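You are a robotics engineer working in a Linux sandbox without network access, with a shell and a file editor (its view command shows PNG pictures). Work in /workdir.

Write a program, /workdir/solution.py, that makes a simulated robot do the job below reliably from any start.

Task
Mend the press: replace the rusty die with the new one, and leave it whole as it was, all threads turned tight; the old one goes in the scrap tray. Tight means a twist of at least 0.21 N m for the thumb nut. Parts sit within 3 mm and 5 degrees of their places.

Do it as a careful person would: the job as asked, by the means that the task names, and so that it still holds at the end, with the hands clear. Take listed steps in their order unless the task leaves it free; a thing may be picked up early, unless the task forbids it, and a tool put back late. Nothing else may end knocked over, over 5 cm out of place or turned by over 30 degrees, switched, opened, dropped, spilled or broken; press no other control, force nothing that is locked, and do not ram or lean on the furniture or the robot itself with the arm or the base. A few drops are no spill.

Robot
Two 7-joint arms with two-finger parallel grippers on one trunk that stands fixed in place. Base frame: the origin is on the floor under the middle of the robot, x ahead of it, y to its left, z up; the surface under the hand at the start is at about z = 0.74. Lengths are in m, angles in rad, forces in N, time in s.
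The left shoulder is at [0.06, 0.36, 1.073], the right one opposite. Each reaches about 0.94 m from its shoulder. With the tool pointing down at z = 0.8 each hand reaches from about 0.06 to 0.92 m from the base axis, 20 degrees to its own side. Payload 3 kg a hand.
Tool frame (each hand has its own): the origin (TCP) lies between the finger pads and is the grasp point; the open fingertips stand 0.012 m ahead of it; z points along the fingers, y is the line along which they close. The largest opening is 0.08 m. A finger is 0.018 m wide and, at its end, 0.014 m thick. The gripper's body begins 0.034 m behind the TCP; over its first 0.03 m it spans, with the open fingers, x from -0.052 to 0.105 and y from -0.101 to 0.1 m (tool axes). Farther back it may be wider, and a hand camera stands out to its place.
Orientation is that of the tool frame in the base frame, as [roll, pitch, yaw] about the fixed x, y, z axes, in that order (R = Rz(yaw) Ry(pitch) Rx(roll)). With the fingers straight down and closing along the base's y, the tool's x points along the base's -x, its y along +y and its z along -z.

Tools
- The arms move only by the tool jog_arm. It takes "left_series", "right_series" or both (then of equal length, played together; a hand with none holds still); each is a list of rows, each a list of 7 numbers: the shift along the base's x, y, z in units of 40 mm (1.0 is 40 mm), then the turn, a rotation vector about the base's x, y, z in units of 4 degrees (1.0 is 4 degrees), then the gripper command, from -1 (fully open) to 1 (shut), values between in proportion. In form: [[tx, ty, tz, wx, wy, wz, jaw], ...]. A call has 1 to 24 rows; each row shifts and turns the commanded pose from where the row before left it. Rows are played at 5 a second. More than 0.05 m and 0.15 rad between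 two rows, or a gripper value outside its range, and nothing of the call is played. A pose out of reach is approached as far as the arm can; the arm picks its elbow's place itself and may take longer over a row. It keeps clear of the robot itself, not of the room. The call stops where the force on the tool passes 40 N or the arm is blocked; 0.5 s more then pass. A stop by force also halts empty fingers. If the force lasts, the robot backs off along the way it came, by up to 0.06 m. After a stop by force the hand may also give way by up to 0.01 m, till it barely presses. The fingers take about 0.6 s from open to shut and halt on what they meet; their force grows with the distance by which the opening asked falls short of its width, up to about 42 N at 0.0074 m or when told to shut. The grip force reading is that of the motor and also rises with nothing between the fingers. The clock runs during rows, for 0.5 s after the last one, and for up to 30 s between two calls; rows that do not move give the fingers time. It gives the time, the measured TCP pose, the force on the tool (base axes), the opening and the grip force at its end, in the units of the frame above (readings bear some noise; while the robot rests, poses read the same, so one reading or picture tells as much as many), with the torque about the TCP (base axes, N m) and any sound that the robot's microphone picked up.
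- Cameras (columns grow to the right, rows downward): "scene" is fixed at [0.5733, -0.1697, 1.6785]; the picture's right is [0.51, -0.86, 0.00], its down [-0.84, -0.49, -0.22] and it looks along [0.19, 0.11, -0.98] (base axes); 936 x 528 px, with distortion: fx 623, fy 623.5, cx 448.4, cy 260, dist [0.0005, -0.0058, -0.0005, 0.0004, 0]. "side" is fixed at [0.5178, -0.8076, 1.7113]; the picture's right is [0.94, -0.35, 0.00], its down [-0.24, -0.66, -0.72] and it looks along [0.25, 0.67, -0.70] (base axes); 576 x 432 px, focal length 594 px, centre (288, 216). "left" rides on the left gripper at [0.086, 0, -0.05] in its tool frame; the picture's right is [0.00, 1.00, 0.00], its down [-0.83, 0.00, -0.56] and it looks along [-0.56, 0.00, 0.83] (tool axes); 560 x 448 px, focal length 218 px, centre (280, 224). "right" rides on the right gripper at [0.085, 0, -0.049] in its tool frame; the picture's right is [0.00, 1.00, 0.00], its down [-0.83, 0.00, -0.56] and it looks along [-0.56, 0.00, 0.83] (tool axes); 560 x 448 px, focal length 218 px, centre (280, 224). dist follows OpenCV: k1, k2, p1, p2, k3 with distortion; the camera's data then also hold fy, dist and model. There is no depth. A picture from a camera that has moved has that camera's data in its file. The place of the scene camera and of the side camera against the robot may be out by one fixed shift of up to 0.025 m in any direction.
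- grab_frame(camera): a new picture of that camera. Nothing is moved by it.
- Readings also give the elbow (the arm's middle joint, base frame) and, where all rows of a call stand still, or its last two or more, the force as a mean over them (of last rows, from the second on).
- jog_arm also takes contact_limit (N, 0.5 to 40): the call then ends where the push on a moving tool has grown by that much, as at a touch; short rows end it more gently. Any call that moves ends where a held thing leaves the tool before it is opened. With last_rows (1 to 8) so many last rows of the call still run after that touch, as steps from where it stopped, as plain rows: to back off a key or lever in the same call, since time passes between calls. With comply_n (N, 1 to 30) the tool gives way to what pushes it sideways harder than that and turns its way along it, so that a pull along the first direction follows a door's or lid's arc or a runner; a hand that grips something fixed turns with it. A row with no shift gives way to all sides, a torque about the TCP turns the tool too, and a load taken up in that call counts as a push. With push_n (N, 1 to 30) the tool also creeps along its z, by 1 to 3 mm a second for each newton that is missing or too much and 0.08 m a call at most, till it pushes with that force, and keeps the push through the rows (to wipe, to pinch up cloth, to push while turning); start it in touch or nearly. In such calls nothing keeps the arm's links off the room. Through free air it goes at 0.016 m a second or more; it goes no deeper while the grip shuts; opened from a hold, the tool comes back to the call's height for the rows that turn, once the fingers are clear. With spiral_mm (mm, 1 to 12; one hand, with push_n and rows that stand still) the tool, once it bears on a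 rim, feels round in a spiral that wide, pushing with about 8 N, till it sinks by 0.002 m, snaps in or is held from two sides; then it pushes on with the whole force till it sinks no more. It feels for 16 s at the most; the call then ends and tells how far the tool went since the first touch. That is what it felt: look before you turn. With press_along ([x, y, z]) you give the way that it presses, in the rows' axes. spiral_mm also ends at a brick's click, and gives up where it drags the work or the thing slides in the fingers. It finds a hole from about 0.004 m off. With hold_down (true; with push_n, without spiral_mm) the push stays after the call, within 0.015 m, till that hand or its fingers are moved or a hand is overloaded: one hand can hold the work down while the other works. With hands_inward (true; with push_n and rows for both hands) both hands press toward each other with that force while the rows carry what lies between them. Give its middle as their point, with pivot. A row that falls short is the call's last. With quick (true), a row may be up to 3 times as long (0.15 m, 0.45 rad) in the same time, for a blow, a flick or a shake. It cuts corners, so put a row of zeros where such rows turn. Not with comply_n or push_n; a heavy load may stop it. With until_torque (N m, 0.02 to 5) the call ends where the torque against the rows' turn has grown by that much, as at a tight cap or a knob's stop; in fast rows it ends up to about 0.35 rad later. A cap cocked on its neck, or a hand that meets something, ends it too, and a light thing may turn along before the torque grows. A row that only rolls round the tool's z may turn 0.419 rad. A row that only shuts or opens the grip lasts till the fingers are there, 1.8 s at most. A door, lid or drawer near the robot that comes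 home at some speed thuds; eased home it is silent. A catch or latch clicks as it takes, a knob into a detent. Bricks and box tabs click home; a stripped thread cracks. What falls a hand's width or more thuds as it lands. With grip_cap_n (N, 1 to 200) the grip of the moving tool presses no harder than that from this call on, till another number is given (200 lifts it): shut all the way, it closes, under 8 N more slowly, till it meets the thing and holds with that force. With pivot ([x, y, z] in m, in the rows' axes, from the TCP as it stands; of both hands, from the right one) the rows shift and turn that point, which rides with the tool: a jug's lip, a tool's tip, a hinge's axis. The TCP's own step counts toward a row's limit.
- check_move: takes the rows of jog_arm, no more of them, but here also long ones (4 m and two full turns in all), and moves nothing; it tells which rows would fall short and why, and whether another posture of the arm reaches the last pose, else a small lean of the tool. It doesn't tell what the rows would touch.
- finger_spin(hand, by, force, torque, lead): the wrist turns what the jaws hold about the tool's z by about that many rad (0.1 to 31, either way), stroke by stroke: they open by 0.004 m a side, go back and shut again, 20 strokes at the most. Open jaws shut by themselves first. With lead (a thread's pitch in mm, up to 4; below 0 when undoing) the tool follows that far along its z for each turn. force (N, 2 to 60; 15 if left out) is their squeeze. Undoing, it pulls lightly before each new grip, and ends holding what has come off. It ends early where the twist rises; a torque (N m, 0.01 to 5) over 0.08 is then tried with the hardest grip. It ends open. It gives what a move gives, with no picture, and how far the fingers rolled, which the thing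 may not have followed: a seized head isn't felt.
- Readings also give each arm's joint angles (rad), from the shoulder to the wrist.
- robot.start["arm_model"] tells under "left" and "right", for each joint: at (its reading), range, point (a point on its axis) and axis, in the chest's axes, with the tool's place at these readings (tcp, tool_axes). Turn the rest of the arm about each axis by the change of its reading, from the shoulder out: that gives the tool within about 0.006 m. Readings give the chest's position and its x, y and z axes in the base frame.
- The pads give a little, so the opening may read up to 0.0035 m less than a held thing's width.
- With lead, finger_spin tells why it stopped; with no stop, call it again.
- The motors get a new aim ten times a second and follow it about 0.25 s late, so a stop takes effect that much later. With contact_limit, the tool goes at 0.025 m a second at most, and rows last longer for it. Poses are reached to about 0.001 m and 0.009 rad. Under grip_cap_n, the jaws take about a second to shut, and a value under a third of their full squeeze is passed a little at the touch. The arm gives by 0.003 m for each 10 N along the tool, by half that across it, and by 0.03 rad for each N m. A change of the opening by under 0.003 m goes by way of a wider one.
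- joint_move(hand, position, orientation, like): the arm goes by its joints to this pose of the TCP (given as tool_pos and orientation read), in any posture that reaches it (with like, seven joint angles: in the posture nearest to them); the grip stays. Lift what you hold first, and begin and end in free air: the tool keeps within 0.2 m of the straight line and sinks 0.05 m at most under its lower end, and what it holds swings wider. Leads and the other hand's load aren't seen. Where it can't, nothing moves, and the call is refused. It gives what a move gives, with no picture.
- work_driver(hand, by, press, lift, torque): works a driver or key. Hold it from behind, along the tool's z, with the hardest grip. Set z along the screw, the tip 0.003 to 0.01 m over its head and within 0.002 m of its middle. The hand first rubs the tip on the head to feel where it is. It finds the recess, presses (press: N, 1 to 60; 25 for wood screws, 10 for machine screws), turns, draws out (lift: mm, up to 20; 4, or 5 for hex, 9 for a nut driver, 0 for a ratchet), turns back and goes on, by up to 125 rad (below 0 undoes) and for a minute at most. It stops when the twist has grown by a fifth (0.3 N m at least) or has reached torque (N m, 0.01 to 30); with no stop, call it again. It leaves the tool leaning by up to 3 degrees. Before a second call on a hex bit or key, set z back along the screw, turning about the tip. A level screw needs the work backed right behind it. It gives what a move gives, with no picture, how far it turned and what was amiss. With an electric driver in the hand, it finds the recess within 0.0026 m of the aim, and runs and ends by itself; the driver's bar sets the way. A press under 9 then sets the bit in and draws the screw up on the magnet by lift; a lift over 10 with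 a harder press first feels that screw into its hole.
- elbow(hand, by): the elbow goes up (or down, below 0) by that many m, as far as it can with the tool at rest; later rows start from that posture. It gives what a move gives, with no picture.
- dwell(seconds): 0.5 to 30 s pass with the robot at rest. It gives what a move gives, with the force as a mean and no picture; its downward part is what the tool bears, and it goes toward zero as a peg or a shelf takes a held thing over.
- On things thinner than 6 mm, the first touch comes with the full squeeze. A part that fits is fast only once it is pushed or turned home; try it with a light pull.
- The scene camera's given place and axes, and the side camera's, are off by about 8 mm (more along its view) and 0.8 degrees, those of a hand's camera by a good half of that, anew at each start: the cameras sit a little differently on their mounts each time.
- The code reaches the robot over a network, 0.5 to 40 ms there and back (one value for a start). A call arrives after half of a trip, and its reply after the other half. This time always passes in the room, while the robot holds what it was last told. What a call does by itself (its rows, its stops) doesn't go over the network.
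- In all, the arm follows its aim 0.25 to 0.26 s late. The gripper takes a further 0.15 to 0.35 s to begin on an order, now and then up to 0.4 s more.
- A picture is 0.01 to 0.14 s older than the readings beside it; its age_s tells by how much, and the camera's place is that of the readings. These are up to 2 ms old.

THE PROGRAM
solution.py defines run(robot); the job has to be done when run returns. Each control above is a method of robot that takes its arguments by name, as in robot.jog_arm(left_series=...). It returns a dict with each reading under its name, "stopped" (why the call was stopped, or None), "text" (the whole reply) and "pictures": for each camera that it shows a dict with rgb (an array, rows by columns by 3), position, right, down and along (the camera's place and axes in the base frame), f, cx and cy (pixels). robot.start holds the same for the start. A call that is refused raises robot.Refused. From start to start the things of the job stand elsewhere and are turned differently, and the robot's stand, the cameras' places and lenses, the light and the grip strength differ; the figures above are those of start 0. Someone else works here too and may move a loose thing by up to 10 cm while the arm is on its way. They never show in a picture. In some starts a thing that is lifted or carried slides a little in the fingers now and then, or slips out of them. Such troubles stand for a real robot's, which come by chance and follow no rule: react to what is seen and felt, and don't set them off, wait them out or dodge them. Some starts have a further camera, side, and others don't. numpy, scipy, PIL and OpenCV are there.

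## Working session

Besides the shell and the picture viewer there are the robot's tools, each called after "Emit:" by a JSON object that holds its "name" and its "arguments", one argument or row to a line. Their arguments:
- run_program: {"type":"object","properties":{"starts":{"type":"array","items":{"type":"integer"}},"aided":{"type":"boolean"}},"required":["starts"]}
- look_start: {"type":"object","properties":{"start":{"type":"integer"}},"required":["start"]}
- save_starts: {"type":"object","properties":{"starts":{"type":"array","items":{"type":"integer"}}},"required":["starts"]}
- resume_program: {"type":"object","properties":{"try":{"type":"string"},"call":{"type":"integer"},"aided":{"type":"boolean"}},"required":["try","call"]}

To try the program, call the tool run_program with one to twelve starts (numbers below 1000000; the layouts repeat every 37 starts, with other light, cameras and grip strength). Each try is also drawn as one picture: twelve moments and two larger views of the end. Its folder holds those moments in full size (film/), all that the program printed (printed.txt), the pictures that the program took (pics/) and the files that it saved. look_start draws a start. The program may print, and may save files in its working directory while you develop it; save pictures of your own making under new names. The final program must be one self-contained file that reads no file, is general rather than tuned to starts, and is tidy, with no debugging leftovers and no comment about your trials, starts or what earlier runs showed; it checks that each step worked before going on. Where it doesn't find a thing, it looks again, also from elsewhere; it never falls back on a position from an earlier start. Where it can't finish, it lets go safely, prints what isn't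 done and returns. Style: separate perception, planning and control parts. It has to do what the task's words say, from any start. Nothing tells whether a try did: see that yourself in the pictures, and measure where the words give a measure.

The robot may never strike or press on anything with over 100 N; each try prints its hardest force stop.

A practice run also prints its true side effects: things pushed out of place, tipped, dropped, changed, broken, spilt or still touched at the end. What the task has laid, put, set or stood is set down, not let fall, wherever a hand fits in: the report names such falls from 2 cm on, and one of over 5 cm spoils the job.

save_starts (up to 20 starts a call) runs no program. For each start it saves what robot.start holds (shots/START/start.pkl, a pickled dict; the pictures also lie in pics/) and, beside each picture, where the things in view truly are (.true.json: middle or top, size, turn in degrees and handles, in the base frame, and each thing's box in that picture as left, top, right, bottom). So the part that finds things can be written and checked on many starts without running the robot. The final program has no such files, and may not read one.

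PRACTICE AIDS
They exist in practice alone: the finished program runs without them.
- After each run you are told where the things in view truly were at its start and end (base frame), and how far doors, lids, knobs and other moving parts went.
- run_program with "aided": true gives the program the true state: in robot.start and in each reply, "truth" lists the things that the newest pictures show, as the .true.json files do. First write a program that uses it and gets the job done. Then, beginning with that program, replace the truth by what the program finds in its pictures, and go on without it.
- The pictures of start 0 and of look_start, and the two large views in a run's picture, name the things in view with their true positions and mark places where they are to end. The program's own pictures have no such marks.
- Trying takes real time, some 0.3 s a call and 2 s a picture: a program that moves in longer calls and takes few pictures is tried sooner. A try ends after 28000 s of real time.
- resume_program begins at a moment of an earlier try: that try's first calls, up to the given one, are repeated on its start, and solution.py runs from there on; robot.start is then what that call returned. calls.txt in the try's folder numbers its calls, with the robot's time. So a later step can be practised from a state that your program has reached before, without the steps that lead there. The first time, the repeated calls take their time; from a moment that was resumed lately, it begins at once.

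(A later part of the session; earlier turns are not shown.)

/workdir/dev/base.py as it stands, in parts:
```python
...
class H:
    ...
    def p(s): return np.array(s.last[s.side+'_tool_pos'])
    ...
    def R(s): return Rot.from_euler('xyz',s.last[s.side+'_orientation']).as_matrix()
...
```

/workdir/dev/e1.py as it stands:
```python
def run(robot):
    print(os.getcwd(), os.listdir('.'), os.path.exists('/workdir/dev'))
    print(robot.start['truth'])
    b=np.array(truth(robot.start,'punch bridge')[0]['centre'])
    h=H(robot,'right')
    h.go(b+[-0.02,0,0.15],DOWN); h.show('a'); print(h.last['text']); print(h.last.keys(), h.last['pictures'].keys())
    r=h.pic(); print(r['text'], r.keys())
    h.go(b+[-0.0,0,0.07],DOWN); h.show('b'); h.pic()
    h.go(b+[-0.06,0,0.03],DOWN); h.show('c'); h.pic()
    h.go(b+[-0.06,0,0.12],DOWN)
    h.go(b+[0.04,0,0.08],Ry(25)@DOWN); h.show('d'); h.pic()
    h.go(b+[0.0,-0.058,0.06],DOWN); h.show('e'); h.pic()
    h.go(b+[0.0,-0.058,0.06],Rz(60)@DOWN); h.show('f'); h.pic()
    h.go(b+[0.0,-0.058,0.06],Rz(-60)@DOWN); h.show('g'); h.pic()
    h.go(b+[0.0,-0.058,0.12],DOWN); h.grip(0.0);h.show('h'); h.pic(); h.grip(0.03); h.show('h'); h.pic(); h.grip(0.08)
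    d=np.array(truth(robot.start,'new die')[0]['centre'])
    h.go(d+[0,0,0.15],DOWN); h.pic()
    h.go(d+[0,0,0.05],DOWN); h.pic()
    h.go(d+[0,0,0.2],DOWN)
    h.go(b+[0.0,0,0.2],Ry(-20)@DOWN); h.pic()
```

View /workdir/view/g.png

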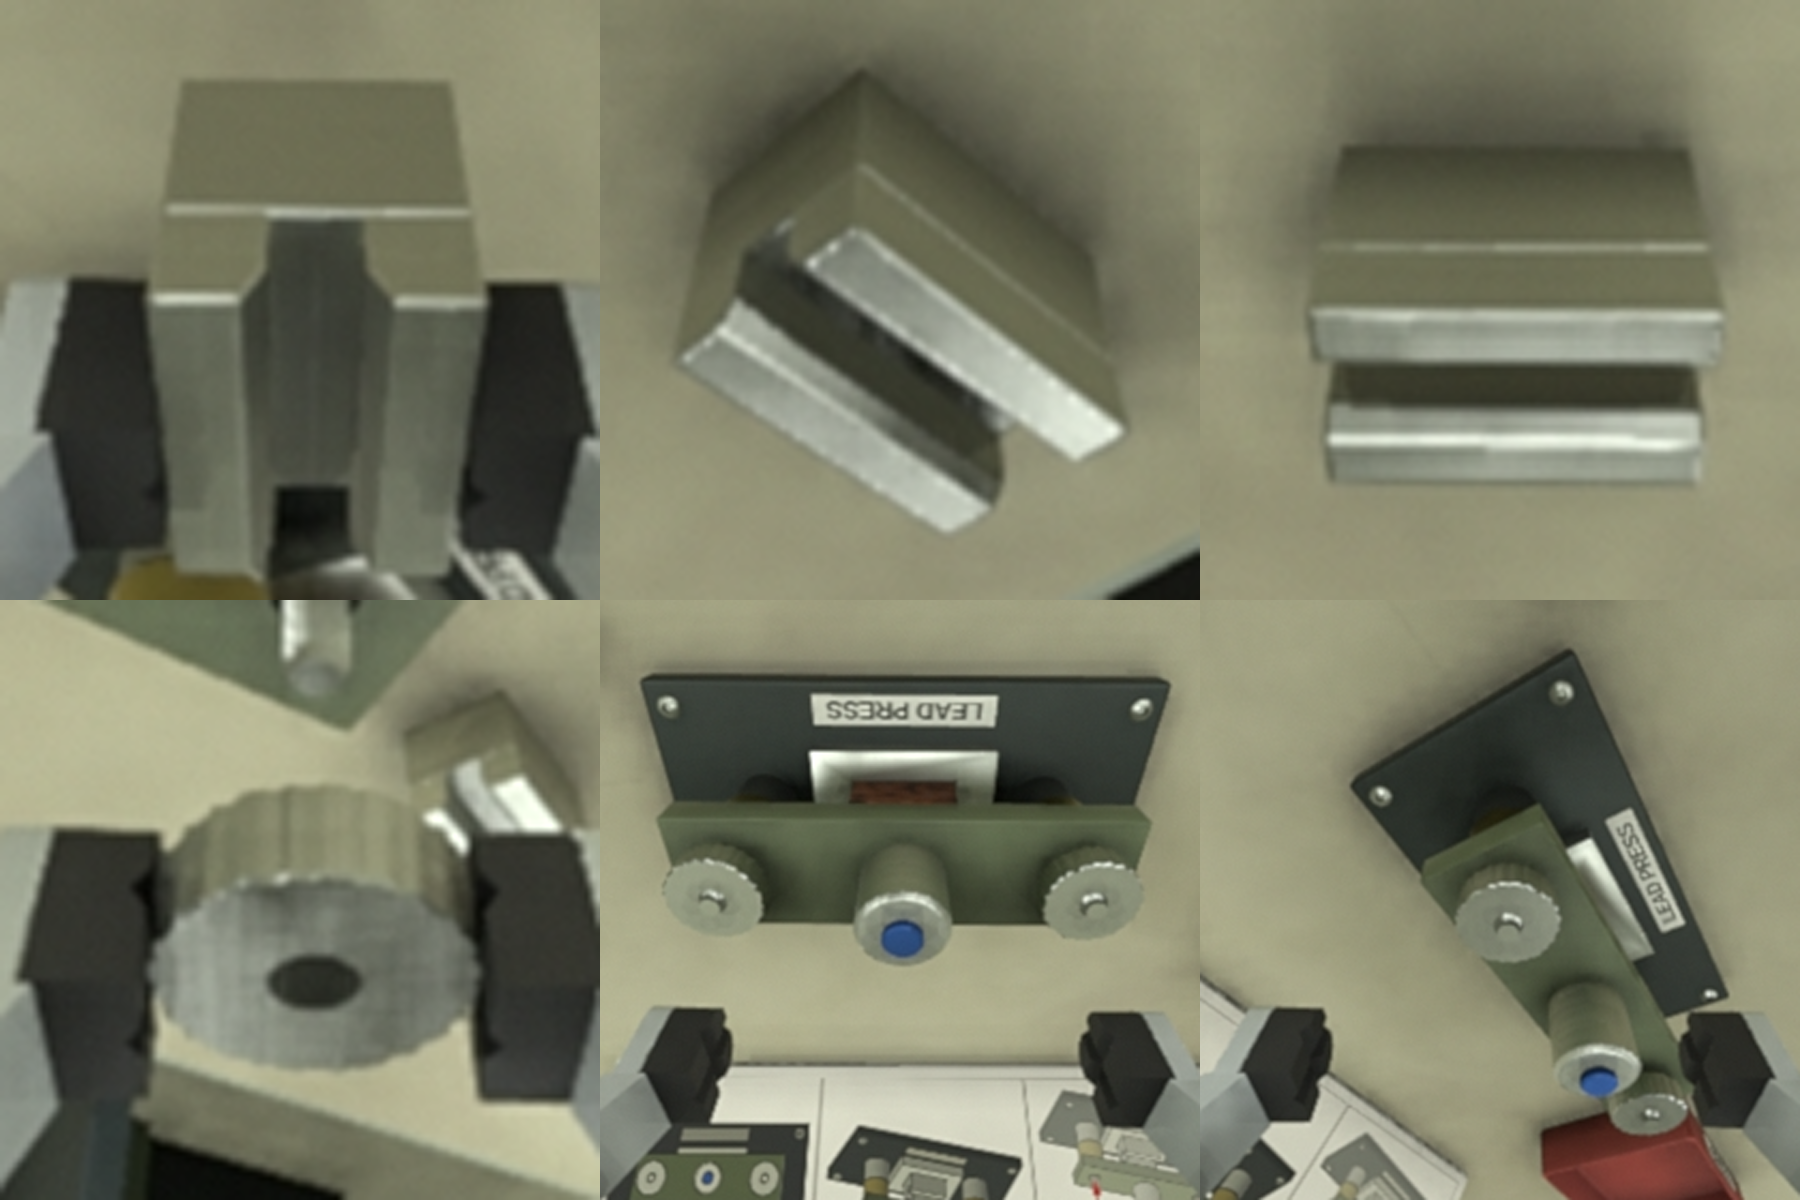

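```bash
cd /workdir && python3 - <<'E'
import pickle,numpy as np
for s in (0,1,2,3,9,23,26):
    d=pickle.load(open(f'shots/{s}/start.pkl','rb'))
    print(s,{c:{k:(v if not hasattr(v,'tolist') else v.round(3).tolist()) for k,v in p.items() if k in('f','fy','cx','cy','dist','model')} for c,p in d['pictures'].items()})
d=pickle.load(open('shots/1/start.pkl','rb')); print([ (k,[round(x,2) for x in j['range']]) for k,j in enumerate(d['arm_model']['right']['joints'])] if 'joints' in d['arm_model']['right'] else d['arm_model']['right'])
print({c:p['rgb'].shape for c,p in d['pictures'].items()}, d['pictures']['left']['rgb'].dtype, list(d['pictures']['left']))
E
cat dev/e13.py | head -50; cat runs/015_start1/calls.txt | head -5; ls runs/015_start1
```

```text
0 {'scene': {'f': 623.0, 'cx': 448.4, 'cy': 260.0, 'fy': 623.5, 'dist': [0.0, -0.006, -0.0, 0.0, 0.0], 'model': 'radial'}, 'right': {'f': 217.5, 'cx': 280.0, 'cy': 224.0}, 'left': {'f': 217.5, 'cx': 280.0, 'cy': 224.0}, 'side': {'f': 593.5, 'cx': 288.0, 'cy': 216.0}}
1 {'scene': {'f': 698.4, 'cx': 448.4, 'cy': 260.0, 'fy': 698.9, 'dist': [0.0, -0.006, -0.0, 0.0, 0.0], 'model': 'radial'}, 'right': {'f': 217.5, 'cx': 280.0, 'cy': 224.0}, 'left': {'f': 217.5, 'cx': 280.0, 'cy': 224.0}, 'side': {'f': 593.5, 'cx': 288.0, 'cy': 216.0}}
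2 {'scene': {'f': 730.9, 'cx': 448.4, 'cy': 260.0, 'fy': 731.5, 'dist': [0.0, -0.006, -0.0, 0.0, 0.0], 'model': 'radial'}, 'right': {'f': 217.5, 'cx': 280.0, 'cy': 224.0}, 'left': {'f': 217.5, 'cx': 280.0, 'cy': 224.0}, 'side': {'f': 593.5, 'cx': 288.0, 'cy': 216.0}}
3 {'scene': {'f': 730.9, 'cx': 448.4, 'cy': 260.0, 'fy': 731.5, 'dist': [0.0, -0.006, -0.0, 0.0, 0.0], 'model': 'radial'}, 'right': {'f': 217.5, 'cx': 280.0, 'cy': 224.0}, 'left': {'f': 217.5, 'cx': 280.0, 'cy': 224.0}, 'side': {'f': 593.5, 'cx': 288.0, 'cy': 216.0}}
9 {'scene': {'f': 558.8, 'cx': 448.4, 'cy': 260.0, 'fy': 559.2, 'dist': [0.0, -0.006, -0.0, 0.0, 0.0], 'model': 'radial'}, 'right': {'f': 217.5, 'cx': 280.0, 'cy': 224.0}, 'left': {'f': 217.5, 'cx': 280.0, 'cy': 224.0}, 'side': {'f': 593.5, 'cx': 288.0, 'cy': 216.0}}
23 {'scene': {'f': 725.1, 'cx': 448.4, 'cy': 260.0, 'fy': 725.6, 'dist': [0.0, -0.006, -0.0, 0.0, 0.0], 'model': 'radial'}, 'right': {'f': 217.5, 'cx': 280.0, 'cy': 224.0}, 'left': {'f': 217.5, 'cx': 280.0, 'cy': 224.0}, 'side': {'f': 592.6, 'cx': 288.0, 'cy': 216.0}}
26 {'scene': {'f': 682.3, 'cx': 448.4, 'cy': 260.0, 'fy': 682.8, 'dist': [0.0, -0.006, -0.0, 0.0, 0.0], 'model': 'radial'}, 'right': {'f': 217.5, 'cx': 280.0, 'cy': 224.0}, 'left': {'f': 217.5, 'cx': 280.0, 'cy': 224.0}, 'side': {'f': 414.1, 'cx': 288.0, 'cy': 216.0}}
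{'at': [0.18972, -0.11414, 0.09913, 2.09544, 0.01239, 1.15977, 0.28362], 'range': [[-2.86234, 2.86234], [-1.72788, 1.72788], [-2.86234, 2.86234], [0.10472, 3.03687], [-2.86234, 2.86234], [-0.57596, 3.12414], [-3.64774, 2.07694]], 'point': [[0.06, -0.36, 0.0], [0.06, -0.36, 0.0], [0.0247, -0.3668, 0.3139], [0.1032, -0.3434, 0.3233], [0.4726, -0.2348, 0.2455], [0.4726, -0.2348, 0.2455], [0.5571, -0.2102, 0.1385]], 'axis': [[0.0, 0.0, 1.0], [-0.1886, 0.9821, 0.0], [-0.1118, -0.0215, 0.9935], [-0.2843, 0.9587, -0.0113], [0.8802, 0.2563, -0.3996], [-0.2796, 0.9601, 0.0001], [0.0, 0.0001, -1.0]], 'slides': [False, False, False, False, False, False, False], 'tcp': [0.5571, -0.2102, 0.0385], 'tool_axes': [[-1.0, 0.0004, 0.0], [0.0004, 1.0, 0.0001], [0.0, 0.0001, -1.0]]}
{'scene': (528, 936, 3), 'right': (448, 560, 3), 'left': (448, 560, 3), 'side': (432, 576, 3)} uint8 ['position', 'right', 'down', 'along', 'f', 'cx', 'cy', 'age_s', 'rgb']
def run(robot):
    r=H(robot,'right')
    d=np.array(truth(robot.start,'new die')[0]['centre'])
    r.go([0.75,-0.1,1.0],DOWN); r.go([0.84,-0.12,0.97],Ry(-40)@DOWN); r.show(); r.pic()
    r.go([0.88,-0.12,0.92],Ry(-35)@DOWN); r.show(); r.pic()
    r.go([0.7,-0.2,0.95],DOWN)
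    r.grip(0.05); R=Rz(63)@DOWN
    r.go([d[0],d[1],0.9],R); settle(r,[d[0],d[1],0.766],R); r.grip(0,grip_cap_n=40); r.pic(); r.go(r.p+[0,0,0.05]); r.pic()
    r.go([0.62,-0.3,0.82],DOWN); setdown(r,[0.62,-0.3,0.766],0.08); r.go(r.p+[0,0,0.03]); tr(r.pic(),'new die')
    y0=0
    for y in (-45,-90,0,45,90,135,180,215):
        roll(r,y-y0); y0=y
        r.go(np.array([0.62,-0.3,0.785])+Rz(y)@[0.0,0,0],Rz(y)@DOWN); r.pic()
1 1.9 s jog_arm
2 3.7 s jog_arm
3 3.7 s grab_frame
4 4.6 s jog_arm
5 4.7 s grab_frame
calls.txt
film
film.png
pics
printed.txt
solution.py
```

```bash
mkdir -p /workdir/src && cd /workdir/src && cat > a_geometry.py <<'E'
"""Mend the press: take it apart, scrap the rusty die, fit the new one and screw it together again.

The file has five parts: geometry and the shapes of things, perception (fitting those shapes to the
edges in pictures), planning (reach, clearance, grasps, free places), control (moving one arm), and
the job that strings them together. Lengths are in metres, angles in degrees unless named otherwise.
"""
import functools
import itertools
from dataclasses import dataclass

import cv2
import numpy as np
from scipy import ndimage
from scipy.optimize import least_squares
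from scipy.spatial.transform import Rotation

# ======================================================================================== geometry

UP = np.array([0.0, 0.0, 1.0])
DOWNWARD = np.diag([-1.0, 1.0, -1.0])       # tool axes with the fingers straight down, at yaw 0


def turn(axis, degrees):
    """The rotation about an axis, given as 'x', 'y', 'z' or as a unit vector."""
    axis = np.eye(3)['xyz'.index(axis)] if isinstance(axis, str) else np.asarray(axis)
    return Rotation.from_rotvec(axis * np.radians(degrees)).as_matrix()


def angle_between(a, b):
    return np.degrees(np.arctan2(np.linalg.norm(np.cross(a, b)), np.dot(a, b)))


def least_turn(a, b):
    """The smallest rotation that takes the direction a to the direction b."""
    axis = np.cross(a, b)
    return turn(axis / max(np.linalg.norm(axis), 1e-12), angle_between(a, b))


def wrapped(degrees, period=360.0):
    return (degrees + period / 2) % period - period / 2


def grid(*axes):
    """All combinations of the values on these axes, one in each row."""
    return np.stack(np.meshgrid(*axes, indexing='ij'), -1).reshape(-1, len(axes))


def spaced(low, high, step):
    """Evenly spaced values from low to high, both included, at most step apart."""
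    return np.linspace(low, high, int(np.ceil((high - low) / step - 1e-9)) + 1)


class Pose:
    """A rigid placement: position p and rotation matrix R."""

    def __init__(self, p=(0.0, 0.0, 0.0), R=np.eye(3)):
        self.p, self.R = np.array(p, float), np.array(R, float)

    def __matmul__(self, other):
        return Pose(self.outward(other.p), self.R @ other.R)

    def inverse(self):
        return Pose(-self.p @ self.R, self.R.T)

    def outward(self, points):
        return np.asarray(points) @ self.R.T + self.p

    def inward(self, points):
        return (np.asarray(points) - self.p) @ self.R

    def shifted(self, shift):
        return Pose(self.p + shift, self.R)

    def raised(self, height):
        return self.shifted(UP * height)

    def nudged(self, twist):
        """Shifted by twist[:3] and turned about its own origin by the rotation vector twist[3:]."""
        return Pose(self.p + twist[:3], Rotation.from_rotvec(twist[3:]).as_matrix() @ self.R)

    @property
    def yaw(self):
        level = least_turn(self.R[:, 2], UP) @ self.R
        return np.degrees(np.arctan2(level[1, 0], level[0, 0]))

    @property
    def tilt(self):
        return angle_between(self.R[:, 2], UP)


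EDGE_STEP = 0.002


def segment(a, b):
    """Sample points and tangents along a straight edge."""
    a, b = np.array(a, float), np.array(b, float)
    length = np.linalg.norm(b - a)
    count = int(length / EDGE_STEP)
    share = (np.arange(count)[:, None] + 0.5) / max(count, 1)
    return np.hstack([a + share * (b - a), np.tile((b - a) / max(length, 1e-9), (count, 1))])


def circle(x, y, z, radius):
    """Sample points and tangents along a level circle."""
    angle = spaced(0, 2 * np.pi, EDGE_STEP / radius)[1:]
    cos, sin = np.cos(angle), np.sin(angle)
    return np.column_stack([x + radius * cos, y + radius * sin, z + 0 * cos, -sin, cos, 0 * cos])


def rectangle(x, y, z):
    """Sample points and tangents along a level rectangle with these x and y ranges."""
    corners = [(x[0], y[0], z), (x[1], y[0], z), (x[1], y[1], z), (x[0], y[1], z)]
    return np.vstack([segment(corners[i - 1], corners[i]) for i in range(4)])


def about(half, middle=0.0):
    return middle - half, middle + half


class Box:
    """A solid box, given by its x, y and z ranges. A plain one shows no edges of its own."""

    def __init__(self, x, y, z, plain=False):
        self.low, self.high = np.sort([x, y, z]).T
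        uprights = [segment((a, b, z[0]), (a, b, z[1])) for a in x for b in y]
        self.lines = np.vstack([rectangle(x, y, z[0]), rectangle(x, y, z[1]), *uprights])[:0 if plain else None]

    def edges(self, eye):
        return self.lines

    def span(self, origins, rays, shrink=0.0):
        """Where rays enter and leave the solid, in multiples of their length."""
        a, b = (self.low + shrink - origins) / rays, (self.high - shrink - origins) / rays
        return np.minimum(a, b).max(-1), np.maximum(a, b).min(-1)

    def distance(self, points):
        out = np.maximum(self.low - points, points - self.high)
        return np.linalg.norm(np.maximum(out, 0), axis=-1) + np.minimum(out.max(-1), 0)

    def surface(self, step):
        points = grid(*(spaced(a, b, step) for a, b in zip(self.low, self.high)))
        return points[self.distance(points) > -1e-6]


class Cylinder:
    """A solid cylinder along z, given by its middle, its radius and its z range."""

    def __init__(self, x, y, radius, z):
        self.middle, self.radius = np.array([x, y]), radius
        self.low, self.high = np.array([x - radius, y - radius, z[0]]), np.array([x + radius, y + radius, z[1]])
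        self.lines = np.vstack([circle(x, y, height, radius) for height in z])

    def edges(self, eye):
        away = eye[:2] - self.middle
        half = np.arccos(min(1.0, self.radius / max(np.linalg.norm(away), 1e-9)))
        angles = np.arctan2(away[1], away[0]) + np.array([half, -half])
        sides = self.middle + self.radius * np.column_stack([np.cos(angles), np.sin(angles)])
        return np.vstack([self.lines, *(segment((*side, self.low[2]), (*side, self.high[2])) for side in sides)])

    def span(self, origins, rays, shrink=0.0):
        start, flat = origins[..., :2] - self.middle, rays[..., :2]
        a, b = (flat * flat).sum(-1), (start * flat).sum(-1)
        root = np.sqrt(np.maximum(b * b - a * ((start * start).sum(-1) - (self.radius - shrink) ** 2), 0))
        foot = (self.low[2] + shrink - origins[..., 2]) / rays[..., 2]
        top = (self.high[2] - shrink - origins[..., 2]) / rays[..., 2]
        return np.maximum((-b - root) / a, np.minimum(foot, top)), np.minimum((root - b) / a, np.maximum(foot, top))

    def distance(self, points):
        out = np.stack([np.linalg.norm(points[..., :2] - self.middle, axis=-1) - self.radius,
                        np.maximum(self.low[2] - points[..., 2], points[..., 2] - self.high[2])], -1)
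        return np.linalg.norm(np.maximum(out, 0), axis=-1) + np.minimum(out.max(-1), 0)

    def surface(self, step):
        angles = spaced(0, 2 * np.pi, step / self.radius)[1:]
        wall = grid([self.radius], angles, spaced(self.low[2], self.high[2], step))
        ends = grid(spaced(0, self.radius, step)[:-1], angles[::2], [self.low[2], self.high[2]])
        radius, angle, height = np.vstack([wall, ends]).T
        return np.column_stack([self.middle[0] + radius * np.cos(angle), self.middle[1] + radius * np.sin(angle),
                                height])


class Shape:
    """A union of solids, with further lines (holes, labels, chamfers) drawn on them."""

    def __init__(self, solids, marks=()):
        self.solids, self.marks = solids, list(marks)
        self.low = np.min([solid.low for solid in solids], 0)
        self.high = np.max([solid.high for solid in solids], 0)

    def edges(self, eye):
        """Points and tangents of the edges that an eye at this place sees."""
        lines = np.vstack([solid.edges(eye) for solid in self.solids] + self.marks)
        rays = eye - lines[:, :3] + 1e-9
        across = np.linalg.norm(np.cross(lines[:, 3:], rays), axis=1) / np.linalg.norm(rays, axis=1)
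        seen = across > 0.35
        for solid in self.solids:
            enter, leave = solid.span(lines[:, :3], rays, 0.0003)
            seen &= np.maximum(enter, 0) >= np.minimum(leave, 1)
        return lines[seen]

    def distance(self, points):
        return np.min([solid.distance(points) for solid in self.solids], 0)

    @functools.cache
    def surface(self, step):
        points = np.vstack([solid.surface(step) for solid in self.solids])
        return points[self.distance(points) > -0.0005]


# ------------------------------------------------------------------- the shapes of the job's things
# The press, the tray and the block have their origin on the bench under their middle, the loose
# parts have it in their middle. All are long along their own y.

POST_Y = 0.058
THREAD_PITCH = 0.00125


def press_shape(assembled):
    """The fixed part of the press, alone or with its bridge, nuts and die in place."""
    solids = [Box(about(0.05), about(0.1), (0, 0.012)), Box(about(0.026), about(0.036), (0.012, 0.022))]
    marks = [rectangle((-0.046, -0.031), about(0.035), 0.012)]
    for y in about(POST_Y):
        solids += [Cylinder(0, y, 0.013, (0.012, 0.034)), Cylinder(0, y, 0.006, (0.034, 0.064)),
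                   Cylinder(0, y, 0.004, (0.064, 0.0845))]
        if assembled:
            solids += [Cylinder(0, y, 0.015, (0.068, 0.082)), Cylinder(0, y, 0.011, (0.034, 0.056))]
    if assembled:
        solids += [Box(about(0.013), about(0.02), (0.022, 0.039)), Box(about(0.021), about(0.076), (0.056, 0.068)),
                   Cylinder(0, 0, 0.0135, (0.068, 0.096)), Cylinder(0, 0, 0.006, (0.096, 0.1))]
    return Shape(solids, marks)


def die_shape():
    ribs = [Box((side * 0.004, side * 0.013), about(0.02), (0.0045, 0.0135), plain=True) for side in (-1, 1)]
    profile = [(0.004, 0.0045), (0.004, 0.011), (0.0065, 0.0135), (0.013, 0.0135), (0.013, 0.0045)]
    marks = []
    for side in (-1, 1):
        marks += [segment((side * x, -0.02, z), (side * x, 0.02, z)) for x, z in profile[:-1]]
        marks += [segment((side * a[0], y, a[1]), (side * b[0], y, b[1]))
                  for a, b in zip(profile, profile[1:]) for y in about(0.02)]
    return Shape([Box(about(0.013), about(0.02), (-0.0135, 0.0045)), *ribs], marks)


def bridge_shape():
    return Shape([Box(about(0.021), about(0.076), (-0.011, 0.001)), Cylinder(0, 0, 0.0135, (0.001, 0.029)),
                  Cylinder(0, 0, 0.006, (0.029, 0.033)),
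                  *(Cylinder(0, y, 0.011, (-0.033, -0.011)) for y in about(POST_Y))],
                 [circle(0, y, 0.001, 0.0062) for y in about(POST_Y)])


def tray_shape():
    walls = [Box((side * 0.052, side * 0.055), about(0.08), (0, 0.032), plain=True) for side in (-1, 1)]
    walls += [Box(about(0.055), (side * 0.077, side * 0.08), (0, 0.032), plain=True) for side in (-1, 1)]
    return Shape([Box(about(0.055), about(0.08), (0, 0.004), plain=True), *walls],
                 [rectangle(about(0.055), about(0.08), z) for z in (0, 0.032)])


@functools.cache
def hand_shape(opening):
    """The gripper with its camera and wrist, in the tool frame, at an opening given in whole mm."""
    gap = opening / 2000
    fingers = [Box(about(half), (side * gap, side * (gap + thick)), z, plain=True) for side in (-1, 1)
               for half, thick, z in ((0.009, 0.0145, (0, 0.012)), (0.009, 0.018, (-0.012, 0)),
                                      (0.0105, 0.027, (-0.034, -0.012)))]
    return Shape(fingers + [Box(x, y, z, plain=True) for x, y, z in (
        (about(0.021), about(0.102), (-0.05, -0.034)), (about(0.032), about(0.102), (-0.11, -0.05)),
        ((-0.054, -0.028), about(0.018), (-0.092, -0.045)), (about(0.055), about(0.055), (-0.25, -0.11)),
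        ((0.03, 0.08), about(0.016), (-0.11, -0.07)), ((0.074, 0.119), about(0.017), (-0.092, -0.048)))])


BARE_PRESS, WHOLE_PRESS = press_shape(False), press_shape(True)
DIE, BRIDGE, TRAY = die_shape(), bridge_shape(), tray_shape()
NUT = Shape([Cylinder(0, 0, 0.015, about(0.007))], [circle(0, 0, z, 0.00425) for z in about(0.007)])
BLOCK = Shape([Box(about(0.035), about(0.045), (0, 0.018))])


@dataclass(eq=False)
class Thing:
    """Something on the bench, with the pose in which it was last known (None if it is not)."""
    name: str
    shape: Shape
    pose: Pose = None

E
cat > b_vision.py <<'E'

# ====================================================================================== perception

ALL_WAYS = np.eye(6)
ON_A_PLANE = ALL_WAYS[:, [0, 1, 5]]
SIGHT_LINES = np.array([[np.sqrt(1 - z * z) * np.cos(2.39996 * i), np.sqrt(1 - z * z) * np.sin(2.39996 * i), z]
                        for i, z in enumerate(np.linspace(-0.997, 0.997, 300))], np.float32)


class View:
    """One picture as a pinhole view: where its edges are, and what stands in front of them."""

    def __init__(self, picture, mount=Pose(), hand=None):
        self.focal = np.array([picture['f'], picture.get('fy', picture['f'])])
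        self.centre = np.array([picture['cx'], picture['cy']]) - 0.5
        rgb = np.ascontiguousarray(picture['rgb'])
        if picture.get('dist') is not None:
            lens = np.array([[self.focal[0], 0, self.centre[0]], [0, self.focal[1], self.centre[1]], [0, 0, 1]])
            maps = cv2.initUndistortRectifyMap(lens, np.array(picture['dist'], float), None, lens,
                                               rgb.shape[1::-1], cv2.CV_32FC1)
            rgb = cv2.remap(rgb, *maps, cv2.INTER_CUBIC, borderMode=cv2.BORDER_REPLICATE)
        self.rgb = rgb.astype(np.float32) * (140 / np.percentile(rgb, 60))
        self.size = np.array(rgb.shape[1::-1])
        axes = np.column_stack([picture['right'], picture['down'], picture['along']])
        self.reported = Pose(picture['position'], Rotation.from_matrix(axes).as_matrix())
        self.eye = self.reported @ mount
        self.hand = hand
        self.slope, self.faint = self.gradient(0.8)
        self.cover([])

    def gradient(self, blur):
        """The colour slopes along columns and rows, and the strength below which an edge is faint."""
        smooth = cv2.GaussianBlur(self.rgb, (0, 0), blur)
        slope = [cv2.Sobel(smooth, -1, *order) * (blur + 0.6) / 11.2 for order in ((1, 0), (0, 1))]
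        return slope, max(3.0, 3 * np.percentile(np.sqrt((slope[0] ** 2 + slope[1] ** 2).sum(-1)), 35))

    def project(self, points):
        """Pixels and depths of points given in the base frame."""
        local = self.eye.inward(points)
        return local[..., :2] / np.maximum(local[..., 2:], 1e-4) * self.focal + self.centre, local[..., 2]

    def cover(self, things):
        """Takes note of known things: what they hide, and which edges are theirs."""
        self.depth = np.full(self.size[::-1], np.inf, np.float32)
        self.taken = np.zeros(self.size[::-1], np.uint8)
        self.fields = {}
        for thing in things:
            self.render(thing.shape.solids, thing.pose)
        for thing in things:
            pixels = self.outline(thing.shape, thing.pose)[1]
            self.taken[tuple(np.round(pixels).astype(int).T[::-1])] = 1
        self.taken = cv2.dilate(self.taken, np.ones((5, 5), np.uint8))
        if self.hand:
            self.render(self.hand.shape.solids[:8], self.hand.pose)
        self.depth = cv2.erode(self.depth, np.ones((3, 3), np.uint8))
        self.depth[:3], self.depth[-3:], self.depth[:, :3], self.depth[:, -3:] = 0, 0, 0, 0

    def render(self, solids, pose):
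        for solid in solids:
            pixels = self.project(pose.outward(grid(*zip(solid.low, solid.high))))[0]
            low, high = (np.clip(bound, 0, self.size).astype(int) for bound in (pixels.min(0), pixels.max(0) + 2))
            columns, rows = np.meshgrid(*((np.arange(a, b) - c) / f
                                          for a, b, c, f in zip(low, high, self.centre, self.focal)))
            rays = np.dstack([columns, rows, np.ones_like(rows)]) @ (self.eye.R.T @ pose.R) + 1e-9
            enter, leave = solid.span(pose.inward(self.eye.p), rays)
            patch = self.depth[low[1]:high[1], low[0]:high[0]]
            np.minimum(patch, np.where((enter < leave) & (enter > 0), enter, np.inf), out=patch, casting='unsafe')

    def cells(self, pixels):
        """The row and column indices nearest to these pixels."""
        columns, rows = np.moveaxis(np.clip(pixels + 0.5, 0, self.size - 1).astype(np.int32), -1, 0)
        return rows, columns

    def sees(self, points, slack=0.003):
        pixels, depth = self.project(points)
        return (depth > 0.02) & (depth < self.depth[self.cells(pixels)] + slack)

    def outline(self, shape, pose):
        """The visible edge points of a shape: in space, in the picture, and their normals there."""
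        lines = shape.edges(pose.inward(self.eye.p))
        lines = lines[self.sees(pose.outward(lines[:, :3]))]
        points = pose.outward(lines[:, :3])
        pixels = self.project(points)[0]
        along = self.project(points + lines[:, 3:] @ pose.R.T * 1e-4)[0] - pixels
        return points, pixels, along[:, ::-1] * [-1, 1] / np.linalg.norm(along, axis=1, keepdims=True)

    def nearest_edges(self, pixels, normals, reach):
        """For each point, the offset along its normal to an edge that runs the same way, and how clear that is."""
        offsets = spaced(-reach - 0.25, reach + 0.25, 0.25)
        probes = (pixels[:, None] + offsets[:, None] * normals[:, None]).astype(np.float32)
        dx, dy = (cv2.remap(slope, probes, None, cv2.INTER_LINEAR) for slope in self.slope)
        across = ((dx * normals[:, None, :1] + dy * normals[:, None, 1:]) ** 2).sum(-1)
        total = (dx * dx + dy * dy).sum(-1)
        peak = (across[:, 1:-1] >= across[:, :-2]) & (across[:, 1:-1] > across[:, 2:])
        clear = peak * np.maximum((3 * across - 2 * total) / (total + self.faint ** 2), 0)[:, 1:-1]
        best = (clear * across[:, 1:-1] ** 0.25 * np.exp(-(offsets[1:-1] / reach) ** 2)).argmax(1)
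        return offsets[1:-1][best], clear[np.arange(len(best)), best]

    def direction_field(self, distance, grain):
        """Edge directions (as doubled angles) at a grain given in m, without the edges of known things."""
        blur = round(max(0.8, 0.6 * grain * self.focal[0] / distance), 1)
        if blur not in self.fields:
            (dx, dy), faint = self.gradient(blur)
            xx, yy, xy = (dx * dx).sum(-1), (dy * dy).sum(-1), (dx * dy).sum(-1)
            field = np.dstack([yy - xx, -2 * xy]) / (xx + yy + faint ** 2)[..., None]
            self.fields[blur] = (field * (1 - 0.7 * self.taken[..., None])).astype(np.float32)
        return self.fields[blur]


@functools.cache
def templates(shape):
    """For each line of sight, an even choice of the shape's visible edge points and tangents."""
    count = 48 if np.linalg.norm(shape.high - shape.low) < 0.1 else 128
    chosen = []
    for sight in SIGHT_LINES:
        lines = shape.edges(sight * 0.4)
        chosen.append(lines[np.linspace(0, len(lines) - 1, count).astype(int)])
    return np.array(chosen, np.float32)


def rough_scores(shape, places, rotations, views, grain):
    """How well the edges in the views run along the shape's outline, for many poses at once."""
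    total, weight = np.zeros(len(places)), np.full(len(places), 0.15 + 0.1 * len(views))
    for view in views:
        field = view.direction_field(np.linalg.norm(places.mean(0) - view.eye.p), grain)
        for start in range(0, len(places), 4000):
            batch = slice(start, start + 4000)
            origin = view.eye.inward(places[batch]).astype(np.float32)[:, None]
            axes = (rotations[batch].transpose(0, 2, 1) @ view.eye.R).astype(np.float32)
            lines = templates(shape)[((axes * origin).sum(-1) @ SIGHT_LINES.T).argmin(1)]
            points, tangents = lines[..., :3] @ axes + origin, lines[..., 3:] @ axes
            depth = np.maximum(points[..., 2], 1e-4)
            x, y = points[..., 0] / depth, points[..., 1] / depth
            cells = view.cells(np.dstack([x, y]) * view.focal.astype(np.float32) + view.centre.astype(np.float32))
            seen = (depth > 0.02) & (depth < view.depth[cells] + 0.004)
            tx, ty = tangents[..., 0] - x * tangents[..., 2], tangents[..., 1] - y * tangents[..., 2]
            found = field[cells]
            match = (found[..., 0] * (tx * tx - ty * ty) + found[..., 1] * 2 * tx * ty) / (tx * tx + ty * ty + 1e-6)
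            total[batch] += (match * seen).mean(1)
            weight[batch] += 0.9 * seen.mean(1)
    return total / weight


def refine(shape, pose, views, ways=ALL_WAYS, reaches=(4, 3, 3, 2, 2, 1.5, 1.5)):
    """Moves a pose, in the given ways only, until the shape's outline lies on the edges in the views."""
    damping = ways.T @ np.diag([3e4] * 3 + [30.0] * 3) @ ways
    for reach in reaches:
        normal_matrix, pull = damping.copy(), np.zeros(ways.shape[1])
        for view in views:
            points, pixels, normals = view.outline(shape, pose)
            if len(points) == 0:
                continue
            offsets, clear = view.nearest_edges(pixels, normals, reach)
            local = view.eye.inward(points)
            sideways = normals * view.focal / local[:, 2:]
            slope = np.column_stack([sideways, -(sideways * local[:, :2]).sum(1) / local[:, 2]]) @ view.eye.R.T
            jacobian = np.hstack([slope, np.cross(points - pose.p, slope)]) @ ways
            weights = clear / (1 + (2.5 * offsets / reach) ** 2)
            normal_matrix += jacobian.T @ (jacobian * weights[:, None])
            pull += jacobian.T @ (weights * offsets)
        pose = pose.nudged(ways @ np.linalg.solve(normal_matrix, pull))
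    return pose


def agreement(shape, pose, views):
    """The share, from 0 to 1, of the shape's outline that lies on clear edges in the views."""
    total, count = 0.0, 12.0
    for view in views:
        _, pixels, normals = view.outline(shape, pose)
        if len(pixels):
            offsets, clear = view.nearest_edges(pixels, normals, 2.0)
            total, count = total + (clear * np.exp(-0.5 * (offsets / 1.2) ** 2)).sum(), count + len(pixels)
    return total / count

E
cat a_geometry.py b_vision.py > ../dev/lib.py
cd .. && cat > dev/util.py <<'E'
import json,glob,pickle,time,cv2,numpy as np,sys
sys.path.insert(0,'/workdir/dev')
np.set_printoptions(precision=4,suppress=True,linewidth=170)
def pic(f):
    j=json.load(open(f[:-4]+'.json')); j['rgb']=cv2.imread(f)[...,::-1]; return j
def draw(view,items,scale=2,crop=None,label=''):
    im=np.clip(view.rgb[...,::-1],0,255).astype(np.uint8); im=cv2.resize(im,None,fx=scale,fy=scale,interpolation=cv2.INTER_CUBIC)
    cols=[(0,0,255),(255,0,0),(0,200,0),(255,0,255),(0,255,255),(255,255,0)]
    cen=None
    for k,(shape,pose) in enumerate(items):
        px=view.outline(shape,pose)[1]
        if cen is None: cen=(view.project(pose.outward((shape.low+shape.high)/2))[0]*scale).astype(int)
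        for p in px: cv2.circle(im,(int(((p[0]+.5)*scale-.5)*16),int(((p[1]+.5)*scale-.5)*16)),16,cols[k%6],-1,cv2.LINE_AA,4)
    if crop:
        im=cv2.copyMakeBorder(im,crop,crop,crop,crop,0); cen=np.clip(cen,0,np.array(im.shape[1::-1])-2*crop); im=im[cen[1]+crop//2:cen[1]+crop//2+crop,cen[0]+crop//2:cen[0]+crop//2+crop].copy()
    cv2.putText(im,label,(4,16),0,0.5,(0,255,255),2)
    return im
def sheet(ims,cols,out='/workdir/view/g.png'):
    ims=list(ims); h=max(i.shape[0] for i in ims); w=max(i.shape[1] for i in ims)
    ims=[cv2.copyMakeBorder(i,0,h-i.shape[0],0,w-i.shape[1],0) for i in ims]
    while len(ims)%cols: ims.append(np.zeros_like(ims[0]))
    cv2.imwrite(out,np.vstack([np.hstack(ims[i:i+cols]) for i in range(0,len(ims),cols)]))
E
cat > dev/t1.py <<'E'
from util import *; from lib import *
a=sorted(glob.glob('runs/003_start1/pics/*right.png'))
CAM=Pose((0.085,0,-0.049),Rotation.from_matrix(np.array([[0,1,0],[-.83,0,-.56],[-.56,0,.83]]).T).as_matrix())
def hv(f,mount=Pose(),op=80):
    p=pic(f); v=View(p); return View(p,mount,Thing('h',hand_shape(op),v.reported@CAM.inverse()))
P0=Pose((0.768,-0.015,0.74)); ims=[]; fits=[]
for i in (1,2,4,5,6,7,8,12):
    t=time.time(); v=hv(a[i]); t1=time.time()
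    g=grid(spaced(-.02,.02,.003),spaced(-.02,.02,.003),[-4,-2,0,2,4]); pl=P0.p+np.c_[g[:,:2],0*g[:,0]]; R=Rotation.from_euler('z',g[:,2:],degrees=True).as_matrix()
    s=rough_scores(WHOLE_PRESS,pl,R,[v],0.003); k=s.argmax(); t2=time.time()
    P=refine(WHOLE_PRESS,Pose(pl[k],R[k]),[v],reaches=(8,6,4,4,3,3,2,2,1.5,1.5,1.5)); fits.append((v,P))
    print(i,s.max().round(2),g[k],P.p,round(P.yaw,2),round(P.tilt,2),agreement(WHOLE_PRESS,P,[v]).round(2),np.diff([t,t1,t2,time.time()]))
    ims.append(draw(v,[(WHOLE_PRESS,P)],2,620))
sheet(ims[:6],3)
def calib(fits):
    obs=[(v,*v.outline(WHOLE_PRESS,P)[:2],P) for v,P in fits]
    def res(x):
        M=Pose().nudged(x[:6]); Y=P0.nudged(np.r_[x[6:9],0,0,x[9]]); r=[]
        for v,pts,px,P in obs:
            l=(v.reported@M).inward(Y.outward(P.inward(pts[::8]))); r.append((l[:,:2]/l[:,2:]*v.focal+v.centre-px[::8]).ravel())
        return np.concatenate(r)
    s=least_squares(res,np.zeros(10),x_scale=0.01); return s.x,np.sqrt((s.fun**2).mean())
print(calib(fits)); print(calib([fits[i] for i in (1,3,4,5)]))
E
python3 dev/t1.py
```

```text
1 0.56 [0.0029 0.0029 0.    ] [ 0.7759 -0.0118  0.735 ] -0.29 1.8 0.63 [0.1412 1.5013 0.0936]
2 0.5 [0.0029 0.     0.    ] [ 0.7743 -0.0124  0.7354] -0.29 1.72 0.65 [0.0868 0.0563 0.1503]
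4 0.55 [0.0029 0.0029 0.    ] [ 0.7743 -0.0122  0.7358] -0.29 1.86 0.62 [0.0841 0.0524 0.1412]
5 0.53 [ 0.0029  0.     -2.    ] [ 0.7747 -0.0124  0.7362] -0.2 1.71 0.63 [0.0834 0.0413 0.0981]
6 0.55 [0.     0.0029 0.    ] [ 0.7696 -0.0086  0.7362] -0.3 1.39 0.6 [0.0855 0.0692 0.1335]
7 0.49 [ 0.0029  0.     -2.    ] [ 0.7735 -0.0173  0.7352] -0.22 1.11 0.6 [0.1189 0.055  0.1391]
8 0.55 [0.0057 0.0029 0.    ] [ 0.7756 -0.0117  0.7356] -0.19 1.63 0.63 [0.1667 0.0857 0.2121]
12 0.53 [0.0057 0.0029 2.    ] [ 0.7778 -0.011   0.7357] -0.09 1.68 0.66 [0.1516 0.0508 0.1484]
(array([-0.0012,  0.0017, -0.0045,  0.0196, -0.0033, -0.0101,  0.001 ,  0.0004, -0.0017,  0.0009]), np.float64(0.3440528115598464))
(array([-0.0014, -0.0138,  0.0186,  0.021 , -0.0022, -0.0135,  0.0009,  0.0004, -0.0295,  0.0039]), np.float64(0.3183328892705683))
```

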